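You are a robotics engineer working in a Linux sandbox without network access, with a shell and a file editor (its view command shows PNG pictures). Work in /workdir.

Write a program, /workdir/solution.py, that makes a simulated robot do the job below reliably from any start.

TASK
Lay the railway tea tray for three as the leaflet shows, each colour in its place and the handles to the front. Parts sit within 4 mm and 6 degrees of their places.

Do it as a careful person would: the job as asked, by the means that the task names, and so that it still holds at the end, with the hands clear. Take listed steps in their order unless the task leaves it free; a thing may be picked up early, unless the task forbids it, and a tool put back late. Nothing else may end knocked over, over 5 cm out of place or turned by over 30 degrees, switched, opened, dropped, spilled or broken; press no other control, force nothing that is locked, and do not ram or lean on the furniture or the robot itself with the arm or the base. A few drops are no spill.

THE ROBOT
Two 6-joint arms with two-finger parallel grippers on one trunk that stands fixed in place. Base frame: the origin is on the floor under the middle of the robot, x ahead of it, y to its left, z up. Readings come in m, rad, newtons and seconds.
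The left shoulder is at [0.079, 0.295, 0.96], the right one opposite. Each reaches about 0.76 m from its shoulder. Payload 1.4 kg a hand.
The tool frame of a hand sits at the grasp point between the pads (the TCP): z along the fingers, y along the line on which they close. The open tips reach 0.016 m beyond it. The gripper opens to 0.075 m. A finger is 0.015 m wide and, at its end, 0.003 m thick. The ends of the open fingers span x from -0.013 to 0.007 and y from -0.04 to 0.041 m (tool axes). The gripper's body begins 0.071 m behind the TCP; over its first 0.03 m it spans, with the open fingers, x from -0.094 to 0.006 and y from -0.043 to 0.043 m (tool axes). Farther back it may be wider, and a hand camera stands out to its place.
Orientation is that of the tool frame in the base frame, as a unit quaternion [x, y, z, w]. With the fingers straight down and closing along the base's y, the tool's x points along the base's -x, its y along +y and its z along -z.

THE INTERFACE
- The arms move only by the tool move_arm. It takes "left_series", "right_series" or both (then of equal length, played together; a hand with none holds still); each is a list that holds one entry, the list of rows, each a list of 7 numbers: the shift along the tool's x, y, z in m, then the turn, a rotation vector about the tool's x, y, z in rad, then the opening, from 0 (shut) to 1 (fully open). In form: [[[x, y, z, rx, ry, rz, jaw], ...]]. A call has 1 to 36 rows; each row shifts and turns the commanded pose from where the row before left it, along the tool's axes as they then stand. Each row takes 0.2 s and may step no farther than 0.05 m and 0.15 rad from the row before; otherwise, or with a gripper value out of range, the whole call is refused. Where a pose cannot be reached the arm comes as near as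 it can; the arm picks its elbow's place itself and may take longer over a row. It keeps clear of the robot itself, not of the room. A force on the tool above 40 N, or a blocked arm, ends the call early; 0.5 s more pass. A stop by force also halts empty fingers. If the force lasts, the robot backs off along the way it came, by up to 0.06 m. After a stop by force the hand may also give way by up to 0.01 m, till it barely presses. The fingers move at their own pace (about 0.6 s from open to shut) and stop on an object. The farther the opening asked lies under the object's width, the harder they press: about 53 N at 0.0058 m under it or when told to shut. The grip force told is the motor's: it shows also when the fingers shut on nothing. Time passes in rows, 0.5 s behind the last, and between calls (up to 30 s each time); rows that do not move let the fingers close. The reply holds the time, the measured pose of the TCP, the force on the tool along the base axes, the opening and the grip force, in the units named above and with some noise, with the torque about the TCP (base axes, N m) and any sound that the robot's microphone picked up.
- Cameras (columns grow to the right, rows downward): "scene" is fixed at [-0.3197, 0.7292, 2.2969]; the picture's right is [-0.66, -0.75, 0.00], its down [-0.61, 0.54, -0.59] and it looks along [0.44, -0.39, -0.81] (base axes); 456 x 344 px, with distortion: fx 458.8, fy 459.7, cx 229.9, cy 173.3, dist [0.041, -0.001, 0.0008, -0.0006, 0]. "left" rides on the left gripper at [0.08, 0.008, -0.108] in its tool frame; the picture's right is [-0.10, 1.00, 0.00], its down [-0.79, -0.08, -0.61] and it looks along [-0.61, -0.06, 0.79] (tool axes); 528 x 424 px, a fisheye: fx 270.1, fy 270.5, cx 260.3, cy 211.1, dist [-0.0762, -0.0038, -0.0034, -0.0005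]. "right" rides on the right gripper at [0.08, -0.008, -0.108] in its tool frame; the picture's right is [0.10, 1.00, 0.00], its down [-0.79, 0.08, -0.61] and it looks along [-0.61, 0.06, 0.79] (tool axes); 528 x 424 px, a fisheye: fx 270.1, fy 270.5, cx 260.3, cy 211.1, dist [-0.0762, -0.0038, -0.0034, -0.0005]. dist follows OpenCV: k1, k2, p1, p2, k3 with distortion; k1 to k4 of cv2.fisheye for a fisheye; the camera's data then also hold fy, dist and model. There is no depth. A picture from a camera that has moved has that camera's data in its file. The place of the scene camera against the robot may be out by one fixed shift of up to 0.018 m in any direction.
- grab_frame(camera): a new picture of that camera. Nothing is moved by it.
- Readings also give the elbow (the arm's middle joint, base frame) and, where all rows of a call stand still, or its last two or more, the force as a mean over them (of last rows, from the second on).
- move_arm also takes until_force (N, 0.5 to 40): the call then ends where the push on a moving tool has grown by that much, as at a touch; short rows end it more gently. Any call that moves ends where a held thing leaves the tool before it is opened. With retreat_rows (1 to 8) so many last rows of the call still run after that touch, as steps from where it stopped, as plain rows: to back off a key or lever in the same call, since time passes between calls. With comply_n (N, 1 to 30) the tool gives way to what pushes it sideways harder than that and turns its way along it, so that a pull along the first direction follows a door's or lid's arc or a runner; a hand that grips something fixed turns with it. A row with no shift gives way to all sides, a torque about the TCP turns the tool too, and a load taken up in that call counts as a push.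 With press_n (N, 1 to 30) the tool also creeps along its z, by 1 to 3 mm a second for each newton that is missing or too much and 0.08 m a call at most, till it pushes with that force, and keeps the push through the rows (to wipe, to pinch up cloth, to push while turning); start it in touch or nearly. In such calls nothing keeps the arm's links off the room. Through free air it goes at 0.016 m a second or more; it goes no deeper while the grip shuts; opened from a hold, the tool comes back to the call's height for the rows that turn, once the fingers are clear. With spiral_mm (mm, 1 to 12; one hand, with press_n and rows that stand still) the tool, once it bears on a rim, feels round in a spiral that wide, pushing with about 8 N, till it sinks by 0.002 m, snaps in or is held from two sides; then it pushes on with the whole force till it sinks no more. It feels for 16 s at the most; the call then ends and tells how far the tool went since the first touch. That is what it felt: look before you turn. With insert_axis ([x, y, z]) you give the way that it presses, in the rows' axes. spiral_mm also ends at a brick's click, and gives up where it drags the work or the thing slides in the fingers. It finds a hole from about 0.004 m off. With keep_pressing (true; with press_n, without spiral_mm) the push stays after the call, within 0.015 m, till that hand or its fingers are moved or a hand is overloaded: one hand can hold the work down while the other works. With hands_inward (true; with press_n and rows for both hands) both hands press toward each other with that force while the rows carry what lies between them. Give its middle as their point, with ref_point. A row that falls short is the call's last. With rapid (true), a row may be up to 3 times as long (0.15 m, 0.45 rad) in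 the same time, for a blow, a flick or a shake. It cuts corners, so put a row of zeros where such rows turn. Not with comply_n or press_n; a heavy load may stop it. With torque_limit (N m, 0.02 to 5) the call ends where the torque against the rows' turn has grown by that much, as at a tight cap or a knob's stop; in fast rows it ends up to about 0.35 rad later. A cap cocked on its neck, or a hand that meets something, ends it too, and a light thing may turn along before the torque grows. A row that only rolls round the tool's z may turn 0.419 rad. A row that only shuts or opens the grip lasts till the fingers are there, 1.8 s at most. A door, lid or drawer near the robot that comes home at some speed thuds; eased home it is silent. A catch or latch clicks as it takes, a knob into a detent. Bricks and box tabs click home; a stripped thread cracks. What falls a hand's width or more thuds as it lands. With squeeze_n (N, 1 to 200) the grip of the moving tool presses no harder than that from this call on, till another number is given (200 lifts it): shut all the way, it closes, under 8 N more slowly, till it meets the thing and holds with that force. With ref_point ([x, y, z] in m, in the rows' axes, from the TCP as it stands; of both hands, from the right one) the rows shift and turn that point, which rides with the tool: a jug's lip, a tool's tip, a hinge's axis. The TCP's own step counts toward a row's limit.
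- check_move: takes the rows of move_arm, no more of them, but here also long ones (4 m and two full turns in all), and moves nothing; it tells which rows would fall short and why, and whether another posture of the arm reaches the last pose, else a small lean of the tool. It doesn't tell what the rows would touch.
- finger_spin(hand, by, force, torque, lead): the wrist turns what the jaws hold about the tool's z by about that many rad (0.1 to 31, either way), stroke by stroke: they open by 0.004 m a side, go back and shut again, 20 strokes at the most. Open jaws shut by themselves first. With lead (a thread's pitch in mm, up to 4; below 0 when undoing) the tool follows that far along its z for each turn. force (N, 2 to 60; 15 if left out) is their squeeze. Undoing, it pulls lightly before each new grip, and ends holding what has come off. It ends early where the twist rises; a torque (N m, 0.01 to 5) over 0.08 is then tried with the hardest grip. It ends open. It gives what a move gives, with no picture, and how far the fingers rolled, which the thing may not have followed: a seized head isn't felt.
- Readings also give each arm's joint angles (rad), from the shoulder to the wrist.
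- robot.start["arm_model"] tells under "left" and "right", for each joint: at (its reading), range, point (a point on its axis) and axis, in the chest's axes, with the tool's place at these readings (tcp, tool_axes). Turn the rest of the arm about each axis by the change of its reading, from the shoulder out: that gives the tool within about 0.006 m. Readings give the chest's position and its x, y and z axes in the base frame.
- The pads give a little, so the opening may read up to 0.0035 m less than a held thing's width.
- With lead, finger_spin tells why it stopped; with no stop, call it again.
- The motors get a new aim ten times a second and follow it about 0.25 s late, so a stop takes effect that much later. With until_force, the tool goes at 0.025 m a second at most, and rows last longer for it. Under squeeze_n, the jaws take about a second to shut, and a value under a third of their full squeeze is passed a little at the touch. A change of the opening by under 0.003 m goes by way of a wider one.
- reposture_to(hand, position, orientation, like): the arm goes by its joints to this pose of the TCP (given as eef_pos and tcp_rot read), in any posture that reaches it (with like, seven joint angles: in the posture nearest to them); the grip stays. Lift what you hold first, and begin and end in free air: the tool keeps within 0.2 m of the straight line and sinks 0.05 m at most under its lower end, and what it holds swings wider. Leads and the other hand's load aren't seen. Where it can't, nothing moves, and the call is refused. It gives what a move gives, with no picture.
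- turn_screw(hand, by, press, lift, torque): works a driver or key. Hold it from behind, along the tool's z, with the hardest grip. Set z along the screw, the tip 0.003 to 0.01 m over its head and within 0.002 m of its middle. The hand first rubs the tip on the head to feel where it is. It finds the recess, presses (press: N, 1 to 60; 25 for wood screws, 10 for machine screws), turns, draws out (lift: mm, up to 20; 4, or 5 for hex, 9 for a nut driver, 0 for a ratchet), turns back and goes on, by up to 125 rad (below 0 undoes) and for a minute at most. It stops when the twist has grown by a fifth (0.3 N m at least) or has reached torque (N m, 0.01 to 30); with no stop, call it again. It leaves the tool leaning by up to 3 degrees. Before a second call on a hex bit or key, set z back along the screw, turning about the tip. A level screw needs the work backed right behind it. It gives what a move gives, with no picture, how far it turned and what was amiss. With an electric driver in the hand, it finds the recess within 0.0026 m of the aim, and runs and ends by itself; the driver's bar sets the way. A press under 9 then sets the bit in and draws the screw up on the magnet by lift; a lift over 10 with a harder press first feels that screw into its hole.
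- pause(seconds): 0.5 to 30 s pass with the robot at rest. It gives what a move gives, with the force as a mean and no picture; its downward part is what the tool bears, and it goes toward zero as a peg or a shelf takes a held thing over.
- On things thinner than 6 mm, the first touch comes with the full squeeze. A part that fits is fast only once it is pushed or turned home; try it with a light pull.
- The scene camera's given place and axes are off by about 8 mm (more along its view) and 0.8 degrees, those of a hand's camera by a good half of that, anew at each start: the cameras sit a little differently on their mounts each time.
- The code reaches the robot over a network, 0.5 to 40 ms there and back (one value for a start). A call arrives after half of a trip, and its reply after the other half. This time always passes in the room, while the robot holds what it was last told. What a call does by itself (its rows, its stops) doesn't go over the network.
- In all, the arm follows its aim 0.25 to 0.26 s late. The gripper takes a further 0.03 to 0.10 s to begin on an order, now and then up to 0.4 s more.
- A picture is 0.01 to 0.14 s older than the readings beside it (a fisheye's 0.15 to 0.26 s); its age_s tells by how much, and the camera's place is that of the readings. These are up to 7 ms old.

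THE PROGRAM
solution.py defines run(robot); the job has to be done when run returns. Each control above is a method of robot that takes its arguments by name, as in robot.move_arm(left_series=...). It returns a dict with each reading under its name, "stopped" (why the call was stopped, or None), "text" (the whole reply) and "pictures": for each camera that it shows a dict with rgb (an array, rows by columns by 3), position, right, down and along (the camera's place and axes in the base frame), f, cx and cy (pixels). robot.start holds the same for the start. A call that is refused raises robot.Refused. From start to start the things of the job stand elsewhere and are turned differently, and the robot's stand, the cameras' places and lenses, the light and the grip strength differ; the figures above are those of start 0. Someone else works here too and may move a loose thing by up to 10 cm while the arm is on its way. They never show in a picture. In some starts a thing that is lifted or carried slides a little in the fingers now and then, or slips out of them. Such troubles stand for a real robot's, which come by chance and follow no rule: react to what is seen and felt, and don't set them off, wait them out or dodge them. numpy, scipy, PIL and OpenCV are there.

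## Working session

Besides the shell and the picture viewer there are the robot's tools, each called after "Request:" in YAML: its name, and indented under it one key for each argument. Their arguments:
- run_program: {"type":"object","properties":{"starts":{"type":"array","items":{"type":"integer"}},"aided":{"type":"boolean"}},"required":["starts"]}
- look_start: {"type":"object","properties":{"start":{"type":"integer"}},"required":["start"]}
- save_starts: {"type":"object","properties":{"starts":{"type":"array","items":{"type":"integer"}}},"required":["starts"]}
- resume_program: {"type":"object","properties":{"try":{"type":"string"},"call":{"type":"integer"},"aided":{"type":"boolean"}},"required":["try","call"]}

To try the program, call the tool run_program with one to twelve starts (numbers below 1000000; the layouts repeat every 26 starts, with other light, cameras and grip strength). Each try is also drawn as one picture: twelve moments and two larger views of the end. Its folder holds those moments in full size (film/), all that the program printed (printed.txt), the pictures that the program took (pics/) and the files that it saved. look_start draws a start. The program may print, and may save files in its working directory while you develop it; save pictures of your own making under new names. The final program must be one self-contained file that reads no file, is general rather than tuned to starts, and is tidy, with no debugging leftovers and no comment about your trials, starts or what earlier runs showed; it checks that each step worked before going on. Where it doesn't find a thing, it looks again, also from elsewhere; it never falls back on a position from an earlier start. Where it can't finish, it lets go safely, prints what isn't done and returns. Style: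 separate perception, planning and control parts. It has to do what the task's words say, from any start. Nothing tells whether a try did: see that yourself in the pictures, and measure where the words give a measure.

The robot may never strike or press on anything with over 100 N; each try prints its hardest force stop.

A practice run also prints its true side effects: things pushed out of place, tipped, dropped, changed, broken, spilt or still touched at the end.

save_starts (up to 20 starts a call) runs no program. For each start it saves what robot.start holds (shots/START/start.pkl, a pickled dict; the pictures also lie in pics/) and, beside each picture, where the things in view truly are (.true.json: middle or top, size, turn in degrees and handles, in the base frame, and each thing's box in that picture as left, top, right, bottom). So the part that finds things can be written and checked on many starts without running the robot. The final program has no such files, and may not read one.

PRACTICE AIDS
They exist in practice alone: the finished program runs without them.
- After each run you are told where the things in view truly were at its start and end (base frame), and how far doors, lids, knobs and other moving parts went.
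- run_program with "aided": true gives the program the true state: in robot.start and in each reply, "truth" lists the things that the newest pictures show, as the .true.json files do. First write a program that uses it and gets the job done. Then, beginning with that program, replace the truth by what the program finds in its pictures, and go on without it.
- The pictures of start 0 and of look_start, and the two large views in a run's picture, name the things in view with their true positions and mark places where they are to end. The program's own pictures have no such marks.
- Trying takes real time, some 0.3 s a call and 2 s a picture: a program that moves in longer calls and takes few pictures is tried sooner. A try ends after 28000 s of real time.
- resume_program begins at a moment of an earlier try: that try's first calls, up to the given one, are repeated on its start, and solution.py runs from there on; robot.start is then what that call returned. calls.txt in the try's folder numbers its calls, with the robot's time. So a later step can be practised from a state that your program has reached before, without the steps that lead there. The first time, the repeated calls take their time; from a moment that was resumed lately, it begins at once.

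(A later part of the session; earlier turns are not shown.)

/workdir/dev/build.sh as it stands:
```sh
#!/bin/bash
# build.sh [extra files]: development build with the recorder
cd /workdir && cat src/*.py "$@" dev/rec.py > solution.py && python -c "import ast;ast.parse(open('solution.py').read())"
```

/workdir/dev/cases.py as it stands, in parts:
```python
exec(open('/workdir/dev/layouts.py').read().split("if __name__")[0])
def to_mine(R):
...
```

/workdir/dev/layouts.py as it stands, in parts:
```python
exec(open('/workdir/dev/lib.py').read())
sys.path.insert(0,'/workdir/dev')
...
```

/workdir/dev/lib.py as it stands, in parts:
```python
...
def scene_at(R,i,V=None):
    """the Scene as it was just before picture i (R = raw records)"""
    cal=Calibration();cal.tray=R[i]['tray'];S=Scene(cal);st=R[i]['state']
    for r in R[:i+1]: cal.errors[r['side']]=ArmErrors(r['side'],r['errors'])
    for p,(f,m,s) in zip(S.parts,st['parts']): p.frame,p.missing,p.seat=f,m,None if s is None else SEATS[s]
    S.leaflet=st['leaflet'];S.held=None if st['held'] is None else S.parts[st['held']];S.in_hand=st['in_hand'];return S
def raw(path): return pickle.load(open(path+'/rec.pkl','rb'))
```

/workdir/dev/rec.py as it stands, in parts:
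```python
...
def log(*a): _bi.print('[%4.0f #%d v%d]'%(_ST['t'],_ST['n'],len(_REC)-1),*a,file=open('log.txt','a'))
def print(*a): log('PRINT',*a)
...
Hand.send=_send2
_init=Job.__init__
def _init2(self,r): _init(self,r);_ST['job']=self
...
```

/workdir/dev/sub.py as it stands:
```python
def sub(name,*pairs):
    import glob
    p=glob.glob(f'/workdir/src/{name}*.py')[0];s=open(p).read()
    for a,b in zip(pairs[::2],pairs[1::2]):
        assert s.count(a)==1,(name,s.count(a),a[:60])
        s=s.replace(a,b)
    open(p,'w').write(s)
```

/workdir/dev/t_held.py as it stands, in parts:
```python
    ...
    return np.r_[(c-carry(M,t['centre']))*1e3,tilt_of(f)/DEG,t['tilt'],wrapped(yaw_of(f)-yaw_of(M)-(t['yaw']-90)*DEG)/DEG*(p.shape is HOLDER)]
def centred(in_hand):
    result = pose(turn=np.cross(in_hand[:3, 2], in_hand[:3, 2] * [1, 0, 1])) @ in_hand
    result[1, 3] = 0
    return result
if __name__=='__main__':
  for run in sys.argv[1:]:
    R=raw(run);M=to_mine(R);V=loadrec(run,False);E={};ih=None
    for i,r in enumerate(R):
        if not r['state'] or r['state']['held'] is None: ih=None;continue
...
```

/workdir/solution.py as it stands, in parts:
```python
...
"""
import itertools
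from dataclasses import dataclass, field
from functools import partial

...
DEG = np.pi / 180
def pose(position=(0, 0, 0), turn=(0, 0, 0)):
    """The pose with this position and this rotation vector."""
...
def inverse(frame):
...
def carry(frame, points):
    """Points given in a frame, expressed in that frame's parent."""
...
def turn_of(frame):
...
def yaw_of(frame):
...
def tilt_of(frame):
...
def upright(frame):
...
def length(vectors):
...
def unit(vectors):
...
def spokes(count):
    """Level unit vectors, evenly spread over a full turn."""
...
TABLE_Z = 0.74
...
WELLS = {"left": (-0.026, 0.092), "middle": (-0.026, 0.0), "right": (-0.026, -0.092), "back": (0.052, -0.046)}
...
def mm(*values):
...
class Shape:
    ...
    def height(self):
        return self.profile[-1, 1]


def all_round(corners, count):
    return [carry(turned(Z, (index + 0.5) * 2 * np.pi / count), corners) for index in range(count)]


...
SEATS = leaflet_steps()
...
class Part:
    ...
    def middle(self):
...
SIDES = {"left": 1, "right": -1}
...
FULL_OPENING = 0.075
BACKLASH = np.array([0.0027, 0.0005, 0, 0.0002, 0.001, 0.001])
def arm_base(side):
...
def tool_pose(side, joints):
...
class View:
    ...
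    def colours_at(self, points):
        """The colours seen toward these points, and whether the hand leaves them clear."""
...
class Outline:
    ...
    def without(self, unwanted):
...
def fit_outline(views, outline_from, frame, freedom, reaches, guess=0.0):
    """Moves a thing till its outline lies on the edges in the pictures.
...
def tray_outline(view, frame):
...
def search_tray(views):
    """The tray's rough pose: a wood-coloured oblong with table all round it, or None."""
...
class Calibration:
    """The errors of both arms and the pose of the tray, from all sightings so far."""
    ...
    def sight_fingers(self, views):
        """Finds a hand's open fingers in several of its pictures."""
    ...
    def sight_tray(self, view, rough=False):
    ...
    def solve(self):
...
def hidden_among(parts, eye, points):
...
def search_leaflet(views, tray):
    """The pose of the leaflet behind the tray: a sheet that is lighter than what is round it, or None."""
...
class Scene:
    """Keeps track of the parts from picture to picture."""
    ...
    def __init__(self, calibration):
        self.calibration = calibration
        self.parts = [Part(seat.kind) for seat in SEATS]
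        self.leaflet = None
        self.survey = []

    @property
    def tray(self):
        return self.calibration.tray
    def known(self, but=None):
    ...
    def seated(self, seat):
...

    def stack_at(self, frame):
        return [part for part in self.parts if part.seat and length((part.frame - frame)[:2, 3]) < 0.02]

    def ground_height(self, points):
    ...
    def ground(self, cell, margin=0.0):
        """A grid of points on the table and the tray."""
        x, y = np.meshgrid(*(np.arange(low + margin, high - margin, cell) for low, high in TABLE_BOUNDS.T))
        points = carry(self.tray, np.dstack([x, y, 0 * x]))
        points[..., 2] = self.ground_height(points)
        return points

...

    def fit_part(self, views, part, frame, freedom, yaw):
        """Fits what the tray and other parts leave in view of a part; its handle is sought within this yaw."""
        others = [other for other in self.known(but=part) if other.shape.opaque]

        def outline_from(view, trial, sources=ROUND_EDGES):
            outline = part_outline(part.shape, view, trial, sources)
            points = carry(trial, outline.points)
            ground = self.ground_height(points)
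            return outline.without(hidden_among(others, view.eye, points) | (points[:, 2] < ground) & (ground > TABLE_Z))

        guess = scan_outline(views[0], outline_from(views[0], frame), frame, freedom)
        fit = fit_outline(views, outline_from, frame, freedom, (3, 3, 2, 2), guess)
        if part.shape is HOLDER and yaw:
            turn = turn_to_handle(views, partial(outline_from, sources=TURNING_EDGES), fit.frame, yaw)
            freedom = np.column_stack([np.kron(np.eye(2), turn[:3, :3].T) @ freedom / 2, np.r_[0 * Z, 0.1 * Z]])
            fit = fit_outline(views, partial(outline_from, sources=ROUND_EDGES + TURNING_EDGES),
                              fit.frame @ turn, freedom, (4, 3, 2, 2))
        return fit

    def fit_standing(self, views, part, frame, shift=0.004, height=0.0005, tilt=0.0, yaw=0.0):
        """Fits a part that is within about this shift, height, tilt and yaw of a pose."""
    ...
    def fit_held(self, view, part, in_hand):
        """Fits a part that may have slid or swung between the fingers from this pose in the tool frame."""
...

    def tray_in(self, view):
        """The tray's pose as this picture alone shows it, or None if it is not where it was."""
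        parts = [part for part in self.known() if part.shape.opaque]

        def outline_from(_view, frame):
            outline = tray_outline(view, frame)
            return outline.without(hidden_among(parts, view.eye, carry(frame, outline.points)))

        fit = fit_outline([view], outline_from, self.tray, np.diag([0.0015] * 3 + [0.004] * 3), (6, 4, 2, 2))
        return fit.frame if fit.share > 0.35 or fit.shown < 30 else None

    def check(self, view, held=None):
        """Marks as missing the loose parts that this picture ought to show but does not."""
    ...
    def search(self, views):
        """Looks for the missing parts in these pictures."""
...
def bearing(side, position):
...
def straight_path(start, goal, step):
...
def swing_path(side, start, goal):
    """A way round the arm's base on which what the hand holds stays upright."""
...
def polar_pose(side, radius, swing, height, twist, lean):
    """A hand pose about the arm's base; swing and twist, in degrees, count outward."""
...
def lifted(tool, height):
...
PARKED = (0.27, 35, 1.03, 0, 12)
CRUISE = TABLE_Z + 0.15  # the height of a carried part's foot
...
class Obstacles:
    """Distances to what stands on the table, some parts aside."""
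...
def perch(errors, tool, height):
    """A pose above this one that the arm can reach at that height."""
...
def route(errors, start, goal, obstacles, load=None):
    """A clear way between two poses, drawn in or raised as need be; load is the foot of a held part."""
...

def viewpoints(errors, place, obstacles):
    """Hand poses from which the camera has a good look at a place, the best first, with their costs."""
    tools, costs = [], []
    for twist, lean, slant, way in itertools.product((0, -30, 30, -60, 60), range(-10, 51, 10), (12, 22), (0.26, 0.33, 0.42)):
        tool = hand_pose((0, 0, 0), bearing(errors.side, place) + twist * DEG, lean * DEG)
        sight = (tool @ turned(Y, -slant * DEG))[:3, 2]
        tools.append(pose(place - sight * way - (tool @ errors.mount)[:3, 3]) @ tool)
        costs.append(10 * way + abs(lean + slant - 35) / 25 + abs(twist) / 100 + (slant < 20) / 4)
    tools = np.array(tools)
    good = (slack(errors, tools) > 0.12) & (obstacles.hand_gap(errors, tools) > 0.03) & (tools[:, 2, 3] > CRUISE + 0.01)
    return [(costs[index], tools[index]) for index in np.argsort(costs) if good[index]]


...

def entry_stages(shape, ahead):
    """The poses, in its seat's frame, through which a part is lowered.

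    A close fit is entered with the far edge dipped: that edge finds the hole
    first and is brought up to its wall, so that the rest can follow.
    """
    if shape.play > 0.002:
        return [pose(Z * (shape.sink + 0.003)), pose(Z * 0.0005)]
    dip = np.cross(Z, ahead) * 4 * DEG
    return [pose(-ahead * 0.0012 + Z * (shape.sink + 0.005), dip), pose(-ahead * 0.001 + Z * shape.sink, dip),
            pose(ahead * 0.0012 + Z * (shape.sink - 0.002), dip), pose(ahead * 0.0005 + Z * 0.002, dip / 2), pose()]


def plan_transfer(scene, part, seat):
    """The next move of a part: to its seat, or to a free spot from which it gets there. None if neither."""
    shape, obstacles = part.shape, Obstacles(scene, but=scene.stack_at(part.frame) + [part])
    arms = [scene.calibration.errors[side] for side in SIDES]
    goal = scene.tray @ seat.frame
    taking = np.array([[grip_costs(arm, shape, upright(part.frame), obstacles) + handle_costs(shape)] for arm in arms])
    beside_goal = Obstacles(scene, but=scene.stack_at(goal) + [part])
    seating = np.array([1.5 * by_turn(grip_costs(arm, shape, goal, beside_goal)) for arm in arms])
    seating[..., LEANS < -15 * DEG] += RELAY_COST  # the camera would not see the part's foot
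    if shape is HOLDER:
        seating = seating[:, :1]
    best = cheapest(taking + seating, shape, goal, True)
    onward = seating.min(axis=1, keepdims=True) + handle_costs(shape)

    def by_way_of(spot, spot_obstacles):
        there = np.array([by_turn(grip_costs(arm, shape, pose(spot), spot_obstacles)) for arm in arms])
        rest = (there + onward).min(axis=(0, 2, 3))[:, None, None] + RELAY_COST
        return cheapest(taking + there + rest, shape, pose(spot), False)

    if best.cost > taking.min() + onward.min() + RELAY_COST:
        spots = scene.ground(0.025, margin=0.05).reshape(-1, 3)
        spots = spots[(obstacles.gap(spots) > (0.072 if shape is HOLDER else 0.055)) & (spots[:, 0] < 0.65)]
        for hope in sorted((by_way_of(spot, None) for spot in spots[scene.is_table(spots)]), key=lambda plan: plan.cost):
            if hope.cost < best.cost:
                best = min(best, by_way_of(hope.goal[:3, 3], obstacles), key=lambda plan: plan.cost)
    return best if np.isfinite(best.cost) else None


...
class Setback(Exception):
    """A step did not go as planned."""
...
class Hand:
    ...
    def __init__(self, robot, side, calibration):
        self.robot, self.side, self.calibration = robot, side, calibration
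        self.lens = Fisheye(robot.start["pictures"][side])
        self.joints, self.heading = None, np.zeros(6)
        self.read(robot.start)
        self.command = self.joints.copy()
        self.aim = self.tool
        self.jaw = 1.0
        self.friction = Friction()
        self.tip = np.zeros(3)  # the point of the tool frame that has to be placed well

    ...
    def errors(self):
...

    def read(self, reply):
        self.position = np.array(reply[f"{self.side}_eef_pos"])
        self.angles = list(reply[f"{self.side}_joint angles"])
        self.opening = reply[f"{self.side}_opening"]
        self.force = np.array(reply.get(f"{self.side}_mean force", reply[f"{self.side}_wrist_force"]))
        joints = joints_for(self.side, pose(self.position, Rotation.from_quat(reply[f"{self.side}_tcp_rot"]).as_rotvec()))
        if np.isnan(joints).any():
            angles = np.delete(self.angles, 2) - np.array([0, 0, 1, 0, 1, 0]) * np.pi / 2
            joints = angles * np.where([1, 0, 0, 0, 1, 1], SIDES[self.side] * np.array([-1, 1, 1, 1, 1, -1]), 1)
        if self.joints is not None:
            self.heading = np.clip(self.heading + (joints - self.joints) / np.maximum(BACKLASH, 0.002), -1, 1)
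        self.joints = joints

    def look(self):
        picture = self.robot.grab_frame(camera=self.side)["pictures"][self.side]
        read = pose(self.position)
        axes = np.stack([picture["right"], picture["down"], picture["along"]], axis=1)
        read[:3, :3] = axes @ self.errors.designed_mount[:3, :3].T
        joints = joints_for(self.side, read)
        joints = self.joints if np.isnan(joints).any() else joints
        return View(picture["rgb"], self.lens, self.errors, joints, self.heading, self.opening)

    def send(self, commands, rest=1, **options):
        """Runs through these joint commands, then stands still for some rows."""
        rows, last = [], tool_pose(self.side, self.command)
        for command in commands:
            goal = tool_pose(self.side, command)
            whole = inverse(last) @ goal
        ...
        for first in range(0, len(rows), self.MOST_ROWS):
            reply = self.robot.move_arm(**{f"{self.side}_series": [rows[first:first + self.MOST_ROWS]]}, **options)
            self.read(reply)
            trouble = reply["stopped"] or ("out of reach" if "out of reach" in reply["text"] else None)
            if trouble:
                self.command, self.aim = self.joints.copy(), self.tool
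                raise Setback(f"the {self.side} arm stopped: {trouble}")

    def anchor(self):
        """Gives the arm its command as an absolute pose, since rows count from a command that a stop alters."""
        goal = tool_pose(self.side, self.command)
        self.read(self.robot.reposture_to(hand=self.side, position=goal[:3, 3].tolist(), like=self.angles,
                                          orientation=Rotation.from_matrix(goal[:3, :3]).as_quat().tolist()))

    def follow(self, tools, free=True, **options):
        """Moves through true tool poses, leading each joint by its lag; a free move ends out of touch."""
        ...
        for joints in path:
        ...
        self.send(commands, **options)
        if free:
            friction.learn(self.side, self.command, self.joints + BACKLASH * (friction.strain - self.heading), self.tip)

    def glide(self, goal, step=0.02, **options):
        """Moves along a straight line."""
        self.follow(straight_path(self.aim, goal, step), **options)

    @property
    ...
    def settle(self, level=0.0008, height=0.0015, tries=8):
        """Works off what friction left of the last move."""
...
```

```bash
cd /workdir && cp src/p_job.py dev/p_old.py && cat > src/n_scout.py <<'E'
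# ---------------------------------------------------------------------------
# Control: getting about and looking, with one hand at work and the other parked
# ---------------------------------------------------------------------------

class Scout:
    # Radius, swing, height, twist and lean of the hand for the first pictures.
    SURVEY = [(0.25, 10, 1.0, 0, 0), (0.27, -25, 1.0, 0, 0), (0.33, -58, 1.02, 25, 8), (0.38, -30, 1.05, 0, 25),
              (0.42, -8, 1.06, 0, 35), (0.45, 6, 1.02, 0, 25), (0.43, 28, 1.02, -10, 22)]

    def __init__(self, robot):
        self.calibration = Calibration()
        self.hands = {side: Hand(robot, side, self.calibration) for side in SIDES}
        self.scene = Scene(self.calibration)
        self.hand = self.hands["left"]
        self.held, self.in_hand = None, None  # a part and its pose in the tool frame

    def use(self, side):
        if side != self.hand.side:
            self.park()
            self.hand = self.hands[side]

    def park(self):
        self.travel(polar_pose(self.hand.side, *PARKED))

    def travel(self, goal):
        load = self.in_hand[:3, 3] if self.held else None
        path = route(self.hand.errors, self.hand.aim, goal, Obstacles(self.scene, but=[self.held]), load)
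        if path is None:
            raise Setback(f"the {self.hand.side} hand has no clear way")
        self.hand.anchor()
        self.hand.follow(path, rest=2)

    def above(self, tool):
        """The pose over this one from which it is safe to travel."""
        return perch(self.hand.errors, tool, CRUISE + (length(self.in_hand[:3, 3]) if self.held else 0.02))

    def rise(self, straight):
        """Goes straight up by so much at most, and on to the height for travelling."""
        hand = self.hand
        above = self.above(hand.aim)
        clear = lifted(hand.aim, min(straight, (above - hand.aim)[2, 3]))
        hand.follow(straight_path(hand.aim, clear, 0.012) + straight_path(clear, above, 0.025), rest=2)

    def look(self):
        view = self.hand.look()
        if self.held:
            self.held.frame = view.tool @ self.in_hand
        self.scene.check(view, self.held)
        return view

    def look_at(self, place, side=None):
        """Takes a picture of a place from a good viewpoint; None if there is none."""
        obstacles = Obstacles(self.scene)
        options = [(cost + (name != self.hand.side) / 2, name, tool) for name in ([side] if side else SIDES)
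                   for cost, tool in viewpoints(self.calibration.errors[name], place, obstacles)]
        for _, name, tool in sorted(options, key=lambda option: option[0])[:12:4]:
            with suppress(Setback):
                self.use(name)
                self.travel(tool)
                return self.look()
        return None

    def tour(self, hand, stops):
        """Takes a picture from each of these polar poses, which lie well above all things."""
        views = []
        for polar in stops:
            with suppress(Setback):
                hand.anchor()
                hand.follow(swing_path(hand.side, hand.aim, polar_pose(hand.side, *polar)), rest=2)
                views.append(hand.look())
        return views

    def survey(self):
        """Takes pictures of the whole table, calibrates the arms and finds the things."""
        calibration, scene = self.calibration, self.scene
        for hand in self.hands.values():
            hand.follow(swing_path(hand.side, hand.aim, polar_pose(hand.side, *PARKED)))
        for hand in self.hands.values():
            views = self.tour(hand, [*self.SURVEY, PARKED])
            calibration.sight_fingers(views)
            scene.survey += views
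        calibration.tray = search_tray(scene.survey)
        if calibration.tray is None or not sum(calibration.sight_tray(view, rough=True) for view in scene.survey):
            raise Setback("the tray is not to be seen")
        calibration.solve()
        for hand in self.hands.values():
            for view in self.tour(hand, [*round_tray(hand.side, scene.tray), PARKED]):
                scene.survey.append(view)
                calibration.sight_tray(view)
        calibration.solve()
        scene.begin()

    def find_tray(self):
        """Looks for the tray about where it was."""
        places = self.scene.tray[:3, 3] + np.array([0 * Y, 0.1 * Y, -0.1 * Y])
        if not self.scene.follow_tray(list(filter(None, map(self.look_at, places)))):
            raise Setback("the tray is not to be seen")

    def find(self, part, thorough):
        """Looks for a missing part: first about where it was, then all over the table."""
        rounds = []
        if part.frame is not None:
            last = np.array([*part.middle[:2], TABLE_Z + 0.03])
            rounds += [[last], last + spokes(4) * 0.08]
        if thorough:
            rounds += list(self.scene.ground(0.22, margin=0.1).transpose(1, 0, 2))
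        views = []
        for places in rounds:
            if part.missing:
                views += filter(None, map(self.look_at, places))
                self.scene.search(views[-8:])
        if part.missing:
            part.frame = None

    def inspect(self, seat, part):
        """Goes to look whether this part sits in this seat."""
        view = self.look_at(carry(self.scene.tray @ seat.frame, Z * part.shape.height / 2))
        if view:
            self.scene.review(view, seat, part)


E
cat > src/o_worker.py <<'E'
# ---------------------------------------------------------------------------
# Control: taking a part and putting it down
# ---------------------------------------------------------------------------

class Worker(Scout):
    SQUEEZE = 25  # N
    TOUCH = 15  # N
    NUDGES = mm((0, 0, 0), (0, 0, 0), (0, 1, 0), (0, -1, 0), (1, 0, 0), (-1, 0, 0))

    def __init__(self, robot):
        super().__init__(robot)
        self.origin = None  # where the held part stood

    def take(self, part, transfer):
        self.use(transfer.side)
        hand, shape = self.hand, part.shape
        view = self.look_at(part.middle, transfer.side)
        if view:
            self.locate(view, part, np.pi)
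        over = shape.height - shape.grip + 0.032
        hover = lifted(upright(part.frame) @ transfer.grip, over)
        self.travel(self.above(hover))
        hand.glide(hover, rest=2)
        grip = self.locate(self.look(), part, 15 * DEG) @ transfer.grip
        hand.glide(lifted(grip, over - 0.005))
        hand.settle(level=0.003, height=0.006, tries=2)
        hand.glide(lifted(grip, 0.004), 0.008, until_force=self.TOUCH + 5)
        hand.glide(self.locate(self.look(), part, 15 * DEG) @ transfer.grip, 0.002)
        hand.settle(level=0.0012, tries=3)
        m = hand.miss
        before = inverse(hand.tool) @ part.frame
        hand.grip(0, squeeze_n=self.SQUEEZE)
        log('opening %.1f' % (hand.opening * 1e3), m * 1e3, hand.miss * 1e3)
        if abs(hand.opening - shape.width) > 0.004:
            raise Setback(f"the fingers did not close on the {part.kind.name}")
        self.held, self.in_hand, self.origin = part, centred(before), upright(part.frame)
        self.measure_held()
        self.rise(0.03 if part.frame[2, 3] < TABLE_Z + 0.005 else shape.sink + 0.02)
        self.measure_held()

    def locate(self, view, part, yaw):
        """Makes sure that a part and its neighbours still stand as planned for, and gives its pose."""
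        fit = self.scene.fit_standing([view], part, part.frame, 0.004, 0.002, 0.01, yaw)
        log('aim', (fit.frame - part.frame)[:3, 3] * 1e3, 'share %.2f' % fit.share, 'turn %.1f' % (yaw_of(inverse(part.frame) @ fit.frame) / DEG))
        part.missing |= fit.share < 0.35
        self.expect_no_change(part.frame)
        turn, part.frame = yaw_of(inverse(part.frame) @ fit.frame), fit.frame
        if abs(turn) > 12 * DEG:
            raise Setback(f"the {part.kind.name} is turned otherwise than expected")
        return upright(fit.frame)

    def expect_no_change(self, frame):
        for part in self.scene.parts:
            if part.missing and part.frame is not None and length((part.frame - frame)[:2, 3]) < 0.2:
                raise Setback(f"the {part.kind.name} is no longer where it was")

    def is_gripping(self):
        return self.held is not None and abs(self.hand.opening - self.held.shape.width) < 0.008

    def measure_held(self):
        """Takes a picture and finds how the held part lies in the fingers."""
        part, view = self.held, self.look()
        if not self.is_gripping():
            raise Setback(f"the {part.kind.name} has slipped out of the fingers")
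        fit = self.scene.fit_held(view, part, self.in_hand)
        log('held', (inverse(view.tool) @ fit.frame)[:3, 3] * 1e3, 'change', (fit.frame - part.frame)[:3, 3] * 1e3, 'axis', fit.frame[:2, 2] / DEG, 'share %.2f' % fit.share)
        if fit.share > 0.35:
            part.frame, self.in_hand = fit.frame, inverse(view.tool) @ fit.frame
        self.hand.tip = self.in_hand[:3, 3]
        return view

    def holding_at(self, frame):
        """The tool's pose that gives the held part this pose."""
        return frame @ inverse(self.in_hand)

    def bring(self, goal):
        """Carries the held part to above this pose."""
        self.travel(self.above(self.holding_at(goal)))
        self.measure_held()

    def lower(self, frames, step):
        """Lowers the held part through these poses, or till it is stopped; tells whether it got there."""
        hand = self.hand
        tools = [hand.aim, *map(self.holding_at, frames)]
        with suppress(Setback):
            hand.follow([tool for ends in itertools.pairwise(tools) for tool in straight_path(*ends, step)],
                        free=False, until_force=self.TOUCH)
            return length(hand.miss) < 0.004
        return False

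    def set_down(self, goal):
        self.bring(goal)
        self.expect_no_change(goal)
        self.hand.glide(self.holding_at(lifted(goal, 0.015)), rest=2)
        self.measure_held()
        self.hand.glide(self.holding_at(lifted(goal, 0.007)), 0.004)
        self.lower([lifted(goal, -0.001)], 0.002)
        self.let_go()

    def insert(self, seat):
        """Lowers the held part into its seat, and lets go once a picture shows that it is down."""
        hand, shape, scene = self.hand, self.held.shape, self.scene
        goal = scene.goal_for(seat)
        self.bring(goal)
        stages = entry_stages(shape, unit(np.cross(hand.aim[:3, 1], Z)) @ goal[:3, :3])
        for nudge in self.NUDGES:
            hand.glide(self.holding_at(lifted(goal @ stages[0], 0.012)), 0.012, rest=2)
            hand.anchor()
            tray = scene.tray_in(self.measure_held())
            if tray is None:
                raise Setback("the tray is not where it was")
            target = tray @ inverse(scene.tray) @ goal
            entry, *way = (target @ pose(nudge) @ stage for stage in stages)
            hand.glide(self.holding_at(lifted(entry, 0.005)), 0.003)
            hand.glide(self.holding_at(entry), 0.002)
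            m0 = hand.miss
            hand.settle(level=max(0.001, shape.play / 3), height=0.002)
            m = hand.miss
            log('tray', (target - goal)[:3, 3] * 1e3, 'hover', m0 * 1e3, 'settled', m * 1e3)
            if self.lower(way, shape.play * 1.2) and not shape.is_close_fit:
                hand.learn()
            m = hand.miss
            self.lower([target], 0.0015)
            self.measure_held()
            high = (self.held.frame - target)[2, 3] + tilt_of(self.held.frame) * shape.profile[0, 0]
            log('mid', m * 1e3, 'down', hand.miss * 1e3, hand.force, 'seen', (self.held.frame - target)[:3, 3] * 1e3, 'high %.1f' % (high * 1e3))
            if high < 0.0045:
                self.let_go()
                return
        raise Setback(f"the {self.held.kind.name} does not go in")

    def let_go(self):
        """Opens the fingers and lifts them clear."""
        hand = self.hand
        if self.held:
            self.held.frame, self.held.missing = hand.tool @ self.in_hand, not self.is_gripping()
        self.held, hand.tip = None, np.zeros(3)
        hand.grip(FULL_OPENING)
        hand.glide(lifted(hand.tool, np.clip(CRUISE + 0.06 - hand.tool[2, 3], 0, 0.045)), 0.012, rest=2)

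    def recover(self):
        """Gets the hand empty and into free air; a part that it still holds is put back, or else down."""
        if self.is_gripping():
            with suppress(Setback):
                self.rise(self.held.shape.sink + 0.02)
                self.set_down(self.origin)
        if self.is_gripping():
            frame = self.hand.tool @ self.in_hand
            self.lower([lifted(frame, self.scene.ground_height(frame[:3, 3]) - frame[2, 3])], 0.005)
        if self.hand.jaw < 1:
            self.let_go()
        self.rise(0.045)


E
cat > src/p_job.py <<'E'
# ---------------------------------------------------------------------------
# The job
# ---------------------------------------------------------------------------

MOVES_PER_SEAT = 8


def attempt(worker, step, *arguments):
    """Runs a step and tells whether it went well; after a setback the hand is got free again."""
    try:
        step(*arguments)
        return True
    except Setback as setback:
        print(f"Setback: {setback}.")
        with suppress(Setback):
            worker.recover()
        return False


def take_stock(worker, seat):
    """Looks for whatever is not where it was, and all over the table for what this seat needs."""
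    scene = worker.scene
    if scene.tray_missing:
        worker.find_tray()
    for part in scene.parts:
        wanted = part.kind is seat.kind and not scene.seated(seat)
        if part.missing and wanted:
            worker.inspect(seat, part)
        if part.missing:
            log('missing', part.kind.name)
            worker.find(part, thorough=wanted)


def move_toward(worker, seat):
    """Moves a part into this seat, or to a spot from which it can get there."""
    scene = worker.scene
    take_stock(worker, seat)
    if not scene.is_open(seat):
        return
    parts = scene.candidates(seat)
    if not parts:
        raise Setback(f"the {seat.kind.name} is not to be found")
    plans = [(transfer, part) for part in parts if (transfer := plan_transfer(scene, part, seat))]
    if not plans:
        raise Setback(f"the {seat.kind.name} cannot be reached")
    transfer, part = min(plans, key=lambda plan: plan[0].cost)
    log('=====', seat.name, transfer.side, 'lean %.0f' % (np.arccos(-transfer.grip[2, 2]) / DEG * np.sign(-transfer.grip[2, 0])), 'cost %.1f' % transfer.cost, transfer.final, part.frame[:2, 3] * 1e3, transfer.goal[:2, 3] * 1e3)
    grip = transfer.side, upright(part.frame) @ transfer.grip
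    try:
        worker.take(part, transfer)
        if transfer.final:
            worker.insert(seat)
            scene.review(worker.hand.look(), seat, part)
        else:
            worker.set_down(transfer.goal)
    except Setback:
        if not part.missing:
            part.failures.append(grip)
        raise
    worker.rise(0)


def check_tray(worker):
    """Looks at each well once more."""
    scene = worker.scene
    for well, place in WELLS.items():
        view = worker.look_at(carry(scene.tray, [*place, 0.06]))
        for seat in SEATS:
            if view and seat.well == well and scene.seated(seat):
                part = scene.seated(seat)
                keep = part.frame
                scene.review(view, seat, part)
                part.frame, part.seat, part.missing = keep, seat, False


def lay_tray(worker):
    for seat in SEATS:
        for _ in range(MOVES_PER_SEAT):
            if worker.scene.is_open(seat):
                attempt(worker, move_toward, worker, seat)
    attempt(worker, check_tray, worker)


def run(robot):
    worker = Worker(robot)
    if any(attempt(worker, worker.survey) for _ in range(2)):
        lay_tray(worker)
        attempt(worker, worker.park)
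    undone = [seat.name for seat in SEATS if not worker.scene.seated(seat)]
    print(f"Not in place: {', '.join(undone)}." if undone else "The tray is laid.")
E
python - <<'E'
exec(open('/workdir/dev/sub.py').read())
sub('a_','import itertools\n','import itertools\nfrom contextlib import suppress\n')
sub('b_','''        return self.profile[-1, 1]
''','''        return self.profile[-1, 1]

    @property
    def is_close_fit(self):
        return self.play < 0.002
''')
sub('k_','''    if shape.play > 0.002:
        return [pose(Z * (shape.sink + 0.003)), pose(Z * 0.0005)]
''','''    if not shape.is_close_fit:
        return [pose(Z * (shape.sink + 0.004)), pose(Z * 0.012)]
''',''', pose(ahead * 0.0005 + Z * 0.002, dip / 2), pose()]''',''', pose(ahead * 0.0005 + Z * 0.002, dip / 2)]''',
'''def viewpoints(''','''def round_tray(side, tray):
    """Polar poses for close looks at the tray from different sides."""
    swing = bearing(side, tray[:3, 3]) / DEG * SIDES[side]
    radius = min(length((tray[:3, 3] - arm_base(side))[:2]), 0.52)
    return [(radius - 0.04, swing + 15, 0.93, -55, 20), (radius, swing, 0.92, 0, 30),
            (radius - 0.05, swing - 10, 0.95, 45, 18)]


def viewpoints(''',
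'''def entry_stages(''','''def centred(in_hand):
    """A part's pose in the tool frame once the closing fingers have pushed it into their middle."""
    result = pose(turn=np.cross(in_hand[:3, 2], in_hand[:3, 2] * [1, 0, 1])) @ in_hand
    result[1, 3] = 0
    return result


def entry_stages(''')
sub('g_','''        self.leaflet = None
        self.survey = []
''','''        self.survey = []
        self.table = self.leaflet = None
        self.tray_missing = False
''','''    def stack_at(self, frame):''','''    def is_open(self, seat):
        return not self.seated(seat) and (seat.below is None or self.seated(seat.below) is not None)

    def goal_for(self, seat):
        """The pose at which a part is put into a seat; a close fit goes by the part below."""
        goal = self.tray @ seat.frame
        if seat.below and seat.kind.shape.is_close_fit:
            goal[:2, 3] = self.seated(seat.below).middle[:2]
        return goal

    def candidates(self, seat):
        """The loose parts that a seat can take; one that is already in its way goes first."""
        parts = [part for part in self.known() if part.kind is seat.kind and part.seat is None]
        return [part for part in parts if length((part.frame - self.tray @ seat.frame)[:2, 3]) < 0.06] or parts

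    def stack_at(self, frame):''',
'points = carry(self.tray, np.dstack([x, y, 0 * x]))','points = carry(self.table, np.dstack([x, y, 0 * x]))',
'''    def fit_part(self''','''    def begin(self):
        """Finds the leaflet and the parts in the pictures of the survey."""
        for view in self.survey:
            view.place(self.calibration.errors[view.side])
        self.table = self.tray
        behind = carry(self.tray, [0.23, 0, 0.13]) + spokes(12)[:, ::-1] * [0, 0.2, 0.12]
        views = sorted(self.survey, key=lambda view: -view.colours_at(behind)[1].sum())
        self.leaflet = search_leaflet(views[:5], self.tray)
        self.search(self.survey)

    def fit_part(self''',
'''        return fit.frame if fit.share > 0.35 or fit.shown < 30 else None
''','''        self.tray_missing = fit.share < 0.35 and fit.shown >= 30
        return None if self.tray_missing else fit.frame

    def follow_tray(self, views):
        """Finds the tray anew in these pictures and tells whether it did; seated parts go along with it."""
        rough = search_tray(views)
        freedom = np.diag([0.02, 0.02, 0, 0, 0, 0.06])
        fits = [fit_outline(views, self.tray_outline, frame, freedom, (20, 12, 6, 3, 2, 2))
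                for frame in (self.tray, rough) if frame is not None and views]
        best = max(fits, key=lambda fit: fit.share, default=None)
        self.tray_missing = best is None or best.share < 0.35
        if not self.tray_missing:
            for part in filter(lambda part: part.seat, self.parts):
                part.frame = best.frame @ inverse(self.tray) @ part.frame
            self.calibration.tray = best.frame
        return not self.tray_missing

    def review(self, view, seat, part):
        """Notes whether a picture shows this part in this seat, and whether it sits right."""
        tray = self.tray_in(view)
        goal = (self.tray if tray is None else tray) @ seat.frame
        fit = self.fit_standing([view], part, goal, 0.002, 0.002, 0.025, np.pi)
        off, eye = inverse(goal) @ fit.frame, carry(inverse(goal), view.eye)
        shift = carry(off, Z * part.shape.height / 2) - Z * part.shape.height / 2
        aside = (shift - eye * shift[2] / eye[2])[:2]  # with the error in depth taken out
        log('review', seat.name, -aside * 1e3, 'z %.1f' % (shift[2] * 1e3), turn_of(off) / DEG, 'share %.2f/%d' % (fit.share, fit.shown), tray is not None)
        part.missing, part.seat = fit.share < 0.4, None
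        if not part.missing:
            part.frame = self.tray @ seat.frame @ off
            if length(aside) < 0.0038 and abs(shift[2]) < 0.004 and length(turn_of(off)) < 4.5 * DEG:
                part.frame, part.seat = self.tray @ seat.frame @ pose((*aside, 0), Z * yaw_of(off)), seat
''',
'''    def tray_in(self, view):
        """The tray's pose as this picture alone shows it, or None if it is not where it was."""
        parts = [part for part in self.known() if part.shape.opaque]

        def outline_from(_view, frame):
            outline = tray_outline(view, frame)
            return outline.without(hidden_among(parts, view.eye, carry(frame, outline.points)))

        fit = fit_outline([view], outline_from, self.tray,''','''    def tray_outline(self, view, frame):
        parts, outline = [part for part in self.known() if part.shape.opaque], tray_outline(view, frame)
        return outline.without(hidden_among(parts, view.eye, carry(frame, outline.points)))

    def tray_in(self, view):
        """The tray's pose as this picture alone shows it, or None if it is not where it was."""
        fit = fit_outline([view], self.tray_outline, self.tray,''')
sub('m_','''        self.jaw = 1.0
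''','''        self.adrift = True  # the robot's own command is not known
        self.jaw = 1.0
''','''    def read(self, reply):''','''    def call(self, control, **arguments):
        try:
            return getattr(self.robot, control)(**arguments)
        except self.robot.Refused as refusal:
            raise Setback(f"the robot refused a call: {refusal}") from refusal

    def read(self, reply):''','self.robot.grab_frame(camera=self.side)','self.call("grab_frame", camera=self.side)',
'''            reply = self.robot.move_arm(**{f"{self.side}_series": [rows[first:first + self.MOST_ROWS]]}, **options)
            self.read(reply)
            trouble = reply["stopped"] or ("out of reach" if "out of reach" in reply["text"] else None)
            if trouble:
                self.command, self.aim = self.joints.copy(), self.tool
                raise Setback(f"the {self.side} arm stopped: {trouble}")
''','''            try:
                reply = self.call("move_arm", **{f"{self.side}_series": [rows[first:first + self.MOST_ROWS]]}, **options)
                self.read(reply)
                if reply["stopped"] or "out of reach" in reply["text"]:
                    raise Setback(f"the {self.side} arm stopped: {reply['stopped'] or 'out of reach'}")
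            except Setback:
                self.command, self.aim, self.adrift = self.joints.copy(), self.tool, True
                raise
''','''        goal = tool_pose(self.side, self.command)
        self.read(self.robot.reposture_to(hand=self.side, position=goal[:3, 3].tolist(), like=self.angles,
                                          orientation=Rotation.from_matrix(goal[:3, :3]).as_quat().tolist()))
''','''        if self.adrift:
            goal = tool_pose(self.side, self.command)
            with suppress(Setback):
                self.read(self.call("reposture_to", hand=self.side, position=goal[:3, 3].tolist(), like=self.angles,
                                    orientation=Rotation.from_matrix(goal[:3, :3]).as_quat().tolist()))
                self.adrift = False
''','''        if free:
            friction.learn(self.side, self.command, self.joints + BACKLASH * (friction.strain - self.heading), self.tip)
''','''        if free:
            self.learn()

    def learn(self):
        joints = self.joints + BACKLASH * (self.friction.strain - self.heading)
        self.friction.learn(self.side, self.command, joints, self.tip)
''')
s=open('/workdir/dev/rec.py').read().replace('Job.__init__','Worker.__init__');open('/workdir/dev/rec.py','w').write(s)
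s=open('/workdir/dev/lib.py').read().replace("S.leaflet=st['leaflet']","S.table=cal.tray;S.leaflet=st['leaflet']");open('/workdir/dev/lib.py','w').write(s)
s=open('/workdir/dev/layouts.py').read().replace("S=Scene(cal);","S=Scene(cal);S.table=cal.tray;");open('/workdir/dev/layouts.py','w').write(s)
E
dev/build.sh && python -m pyflakes solution.py 2>&1 | head; python dev/layouts.py 4 10 20
```

```text
python3.13: No module named pyflakes
4 sug:R20(3) lid:R20(1) sil:R-10(9)R20(2) bra:L10(5) cop:R10(4) gla:R20(0) gla:L20(1) gla:L46(3) gre:L20(0) bla:R10(1) red:L30(1) 5sTraceback (most recent call last):
  File "/workdir/dev/layouts.py", line 39, in <module>
    t=time.time();print(s,dry(scene_of(layout(s))),'%.0fs'%(time.time()-t),flush=True)
                              ~~~~~~~~^^^^^^^^^^^
  File "/workdir/dev/layouts.py", line 14, in scene_of
    cal=Calibration();cal.tray=true_frame([t for t in T if t['name']=='well tray'][0]);S=Scene(cal);S.table=cal.tray;S.is_table=lambda p:np.ones(len(p),bool)
                                          ~~~~~~~~~~~~~~~~~~~~~~~~~~~~~~~~~~~~~~~~^^^
IndexError: list index out of range
```

```bash
cd /workdir && python - <<'E'
exec(open('/workdir/dev/sub.py').read())
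sub('k_','''    goal = scene.tray @ seat.frame
''','''    goal = scene.goal_for(seat)
''')
sub('o_','def insert(self, seat):','def insert(self, goal):','''        goal = scene.goal_for(seat)
''','')
sub('p_','worker.insert(seat)','worker.insert(transfer.goal)')
E
dev/build.sh; cat > dev/lint.py <<'E'
import ast,builtins,sys
t=ast.parse(open('/workdir/solution.py').read())
defined=set(dir(builtins));used=set();attrs=set();funcs=set()
for n in ast.walk(t):
    if isinstance(n,(ast.FunctionDef,ast.ClassDef)): defined.add(n.name);funcs.add(n.name)
    elif isinstance(n,ast.arg): defined.add(n.arg)
    elif isinstance(n,ast.alias): defined.add(n.asname or n.name);funcs.add(n.asname or n.name)
    elif isinstance(n,ast.ExceptHandler) and n.name: defined.add(n.name)
    elif isinstance(n,ast.Name):
        (used if isinstance(n.ctx,ast.Load) else defined).add(n.id)
        if not isinstance(n.ctx,ast.Load): funcs.add(n.id)
    elif isinstance(n,ast.Attribute): attrs.add(n.attr)
print('undefined',used-defined,'unused',funcs-used-attrs)
print('long',[i+1 for i,l in enumerate(open('/workdir/solution.py')) if len(l)>121 and 'log(' not in l][:40])
E
python dev/lint.py
```

```text
undefined set() unused {'__getattr__', 'linear_sum_assignment', '_'}
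long [505, 532, 686, 835, 924, 1195, 1255, 1313, 1401, 1432, 1867, 1874, 1875]
```

Request:
run_program:
  starts: [4,10,20,0]
  aided: true

```text
start 4: the program ran to its end; ended at 886 s after 548 calls; force stops 0; side effects: none; picture: runs/016_start4/film.png
truly, at the start (base frame, m): silver glass holder middle [0.216, -0.188, 0.768], turned 7.0 degrees; tea glass middle [0.498, 0.154, 0.786], turned 78.0 degrees; green tea infuser middle [0.288, 0.392, 0.773], turned 135.0 degrees; brass glass holder middle [0.553, 0.345, 0.768], turned 116.0 degrees; tea glass middle [0.681, 0.188, 0.786], turned 92.0 degrees; black tea infuser middle [0.242, -0.317, 0.773], turned 76.0 degrees; copper glass holder middle [0.239, -0.424, 0.768], turned -9.0 degrees; tea glass middle [0.414, -0.264, 0.786], turned 105.0 degrees; red tea infuser middle [0.472, 0.246, 0.773], turned -167.0 degrees; sugar pot middle [0.281, -0.529, 0.766], turned -99.0 degrees; sugar pot lid middle [0.266, 0.172, 0.756], turned -139.0 degrees; well tray middle [0.37, -0.05, 0.753], turned -90.0 degrees; leaflet middle [0.679, -0.102, 0.873], turned -85.0 degrees
truly, at the end (base frame, m): silver glass holder middle [0.33, 0.042, 0.778], turned -90.0 degrees; tea glass middle [0.344, 0.042, 0.805], turned 58.0 degrees; green tea infuser middle [0.345, 0.04, 0.828], turned 35.0 degrees; brass glass holder middle [0.331, -0.05, 0.778], turned -90.0 degrees; tea glass middle [0.344, -0.05, 0.805], turned 42.0 degrees; black tea infuser middle [0.344, -0.05, 0.828], turned 167.0 degrees; copper glass holder middle [0.242, -0.423, 0.768], turned -9.0 degrees; tea glass middle [0.442, -0.335, 0.765], turned 146.0 degrees; red tea infuser middle [0.472, 0.246, 0.773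], turned -167.0 degrees; sugar pot middle [0.423, -0.095, 0.776], turned -48.0 degrees; sugar pot lid middle [0.272, 0.178, 0.756], turned -146.0 degrees

start 10: the program ran to its end; ended at 603 s after 403 calls; force stops 0; side effects: none; picture: runs/016_start10/film.png
truly, at the start (base frame, m): silver glass holder middle [0.462, -0.162, 0.768], turned -63.0 degrees; tea glass middle [0.821, 0.33, 0.786], turned -129.0 degrees; green tea infuser middle [0.469, 0.48, 0.773], turned -60.0 degrees; brass glass holder middle [0.403, 0.133, 0.768], turned 101.0 degrees; tea glass middle [0.556, 0.328, 0.786], turned -80.0 degrees; black tea infuser middle [0.58, -0.186, 0.773], turned -1.0 degrees; copper glass holder middle [0.492, -0.273, 0.768], turned 95.0 degrees; tea glass middle [0.4, 0.021, 0.786], turned 86.0 degrees; red tea infuser middle [0.645, 0.421, 0.773], turned 2.0 degrees; sugar pot middle [0.613, -0.373, 0.766], turned 104.0 degrees; sugar pot lid middle [0.448, 0.28, 0.756], turned -58.0 degrees
truly, at the end (base frame, m): silver glass holder middle [0.529, 0.141, 0.778], turned -90.0 degrees; tea glass middle [0.821, 0.33, 0.786], turned -129.0 degrees; green tea infuser middle [0.543, 0.14, 0.828], turned -117.0 degrees; brass glass holder middle [0.53, 0.05, 0.778], turned -90.0 degrees; tea glass middle [0.545, 0.051, 0.805], turned -132.0 degrees; black tea infuser middle [0.544, 0.052, 0.828], turned 29.0 degrees; copper glass holder middle [0.53, -0.042, 0.778], turned -90.0 degrees; tea glass middle [0.544, 0.14, 0.805], turned 106.0 degrees; red tea infuser middle [0.645, 0.421, 0.773], turned 2.0 degrees; sugar pot middle [0.623, 0.005, 0.776], turned 134.0 degrees; sugar pot lid middle [0.623, 0.005, 0.81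], turned -88.0 degrees

start 20: the program ran to its end; ended at 716 s after 454 calls; force stops 0; side effects: none; picture: runs/016_start20/film.png
truly, at the start (base frame, m): silver glass holder middle [0.529, -0.348, 0.768], turned 87.0 degrees; tea glass middle [0.397, -0.056, 0.786], turned -128.0 degrees; green tea infuser middle [0.485, 0.453, 0.773], turned -37.0 degrees; brass glass holder middle [0.423, 0.177, 0.768], turned -160.0 degrees; tea glass middle [0.745, 0.305, 0.786], turned -43.0 degrees; black tea infuser middle [0.688, -0.459, 0.773], turned 149.0 degrees; copper glass holder middle [0.488, -0.478, 0.768], turned -112.0 degrees; tea glass middle [0.792, -0.287, 0.786], turned -46.0 degrees; red tea infuser middle [0.522, 0.151, 0.773], turned -161.0 degrees; sugar pot middle [0.51, -0.575, 0.766], turned 171.0 degrees; sugar pot lid middle [0.483, 0.318, 0.756], turned 84.0 degrees; well tray middle [0.57, -0.05, 0.753], turned -90.0 degrees
truly, at the end (base frame, m): silver glass holder middle [0.53, 0.042, 0.778], turned -90.0 degrees; tea glass middle [0.544, 0.041, 0.805], turned -108.0 degrees; green tea infuser middle [0.544, 0.04, 0.828], turned -95.0 degrees; brass glass holder middle [0.53, -0.051, 0.778], turned -90.0 degrees; tea glass middle [0.544, -0.051, 0.805], turned -103.0 degrees; black tea infuser middle [0.545, -0.052, 0.828], turned -150.0 degrees; copper glass holder middle [0.531, -0.143, 0.778], turned -89.0 degrees; tea glass middle [0.544, -0.142, 0.805], turned 3.0 degrees; red tea infuser middle [0.543, -0.142, 0.828], turned 178.0 degrees; sugar pot middle [0.623, -0.095, 0.776], turned -129.0 degrees; sugar pot lid middle [0.623, -0.094, 0.81], turned 13.0 degrees

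start 0: the program ran to its end; ended at 717 s after 460 calls; force stops 0; side effects: none; picture: runs/016_start0/film.png
truly, at the start (base frame, m): silver glass holder middle [0.466, -0.374, 0.768], turned 10.0 degrees; tea glass middle [0.489, 0.31, 0.786], turned 151.0 degrees; green tea infuser middle [0.374, 0.444, 0.773], turned 43.0 degrees; brass glass holder middle [0.557, 0.201, 0.768], turned 105.0 degrees; tea glass middle [0.737, 0.329, 0.786], turned -122.0 degrees; black tea infuser middle [0.767, -0.377, 0.773], turned 122.0 degrees; copper glass holder middle [0.488, -0.551, 0.768], turned -34.0 degrees; tea glass middle [0.563, -0.276, 0.786], turned -136.0 degrees; red tea infuser middle [0.381, 0.286, 0.773], turned 5.0 degrees; sugar pot middle [0.371, -0.449, 0.766], turned -17.0 degrees; sugar pot lid middle [0.447, 0.184, 0.756], turned 64.0 degrees; well tray middle [0.52, -0.05, 0.753], turned -90.0 degrees
truly, at the end (base frame, m): silver glass holder middle [0.48, 0.042, 0.778], turned -91.0 degrees; tea glass middle [0.494, 0.041, 0.805], turned 112.0 degrees; green tea infuser middle [0.494, 0.04, 0.828], turned -27.0 degrees; brass glass holder middle [0.48, -0.051, 0.778], turned -90.0 degrees; tea glass middle [0.494, -0.142, 0.805], turned 178.0 degrees; black tea infuser middle [0.494, -0.052, 0.828], turned -178.0 degrees; copper glass holder middle [0.48, -0.143, 0.778], turned -90.0 degrees; tea glass middle [0.495, -0.05, 0.805], turned -110.0 degrees; red tea infuser middle [0.495, -0.142, 0.828], turned -30.0 degrees; sugar pot middle [0.573, -0.096, 0.776], turned 40.0 degrees; sugar pot lid middle [0.574, -0.096, 0.81], turned 35.0 degrees
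```

```bash
cd /workdir; for s in 4 10 20 0; do echo "--- $s"; grep "PRINT\|missing\|REPLY" runs/016_start$s/log.txt | cut -c1-220 | uniq -f3 -c | head -40; done
```

```text
--- 4
      1 [ 150 #94 v36] REPLY stopped in row 9 (right hand): the held thing left the tool; the commanded pose is now the measured one ['stopped in row 9 (right hand): the held thing left the tool; the commanded pose is now the me
      1 [ 150 #94 v36] PRINT Setback: the right arm stopped: stopped in row 9 (right hand): the held thing left the tool; the commanded pose is now the measured one.
      1 [ 182 #111 v40] REPLY None ["left hand out of reach, approached as far as the arm can: row 1 (row 1: the arm would meet the robot's body; short by 0.009 m and 0.035 rad)"]
      1 [ 182 #111 v40] PRINT Setback: the left arm stopped: out of reach.
      1 [ 183 #112 v40] REPLY None ["left hand out of reach, approached as far as the arm can: row 1 (row 1: the arm would meet the robot's body; short by 0.012 m and 0.052 rad)"]
      1 [ 243 #150 v51] REPLY stopped in row 8 (left hand): the held thing left the tool; the commanded pose is now the measured one ['stopped in row 8 (left hand): the held thing left the tool; the commanded pose is now the mea
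      1 [ 243 #150 v51] PRINT Setback: the left arm stopped: stopped in row 8 (left hand): the held thing left the tool; the commanded pose is now the measured one.
      1 [ 251 #156 v52] missing silver holder
      1 [ 389 #244 v80] PRINT Setback: the copper holder is no longer where it was.
      1 [ 394 #247 v81] missing copper holder
      1 [ 406 #254 v84] PRINT Setback: the copper holder is no longer where it was.
      1 [ 412 #257 v85] missing copper holder
      1 [ 423 #264 v88] PRINT Setback: the copper holder is no longer where it was.
      1 [ 429 #267 v89] missing copper holder
      1 [ 441 #274 v92] PRINT Setback: the copper holder is no longer where it was.
      1 [ 446 #277 v93] missing copper holder
      1 [ 458 #284 v96] PRINT Setback: the copper holder is no longer where it was.
      1 [ 463 #287 v97] missing copper holder
      1 [ 483 #301 v102] REPLY stopped in row 8 (right hand): the held thing left the tool; the commanded pose is now the measured one ['stopped in row 8 (right hand): the held thing left the tool; the commanded pose is now the 
      1 [ 483 #301 v102] PRINT Setback: the right arm stopped: stopped in row 8 (right hand): the held thing left the tool; the commanded pose is now the measured one.
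      1 [ 492 #307 v103] missing copper holder
      1 [ 508 #314 v106] PRINT Setback: the copper holder is no longer where it was.
      1 [ 514 #317 v107] missing copper holder
      1 [ 526 #324 v110] PRINT Setback: the copper holder is no longer where it was.
      1 [ 528 #325 v110] missing copper holder
      1 [ 548 #340 v115] REPLY stopped in row 10 (right hand): the held thing left the tool; the commanded pose is now the measured one ['stopped in row 10 (right hand): the held thing left the tool; the commanded pose is now th
      1 [ 548 #340 v115] PRINT Setback: the right arm stopped: stopped in row 10 (right hand): the held thing left the tool; the commanded pose is now the measured one.
      1 [ 557 #346 v116] missing glass
      1 [ 676 #414 v145] missing glass
      1 [ 797 #486 v172] missing glass
      1 [ 834 #512 v181] missing glass
      1 [ 886 #548 v194] PRINT Not in place: copper holder (right well), glass (right well), red infuser (right well).
--- 10
      8 [ 457 #302 v102] PRINT Setback: the glass cannot be reached.
      1 [ 603 #403 v130] PRINT Not in place: glass (right well), red infuser (right well).
--- 20
      1 [ 309 #190 v66] PRINT Setback: the brass holder is no longer where it was.
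      1 [ 315 #193 v67] missing brass holder
      1 [ 716 #454 v153] PRINT The tray is laid.
--- 0
      1 [ 100 #58 v25] PRINT Setback: the sugar pot is no longer where it was.
      1 [ 107 #61 v26] missing sugar pot
      1 [ 717 #460 v151] PRINT The tray is laid.
```

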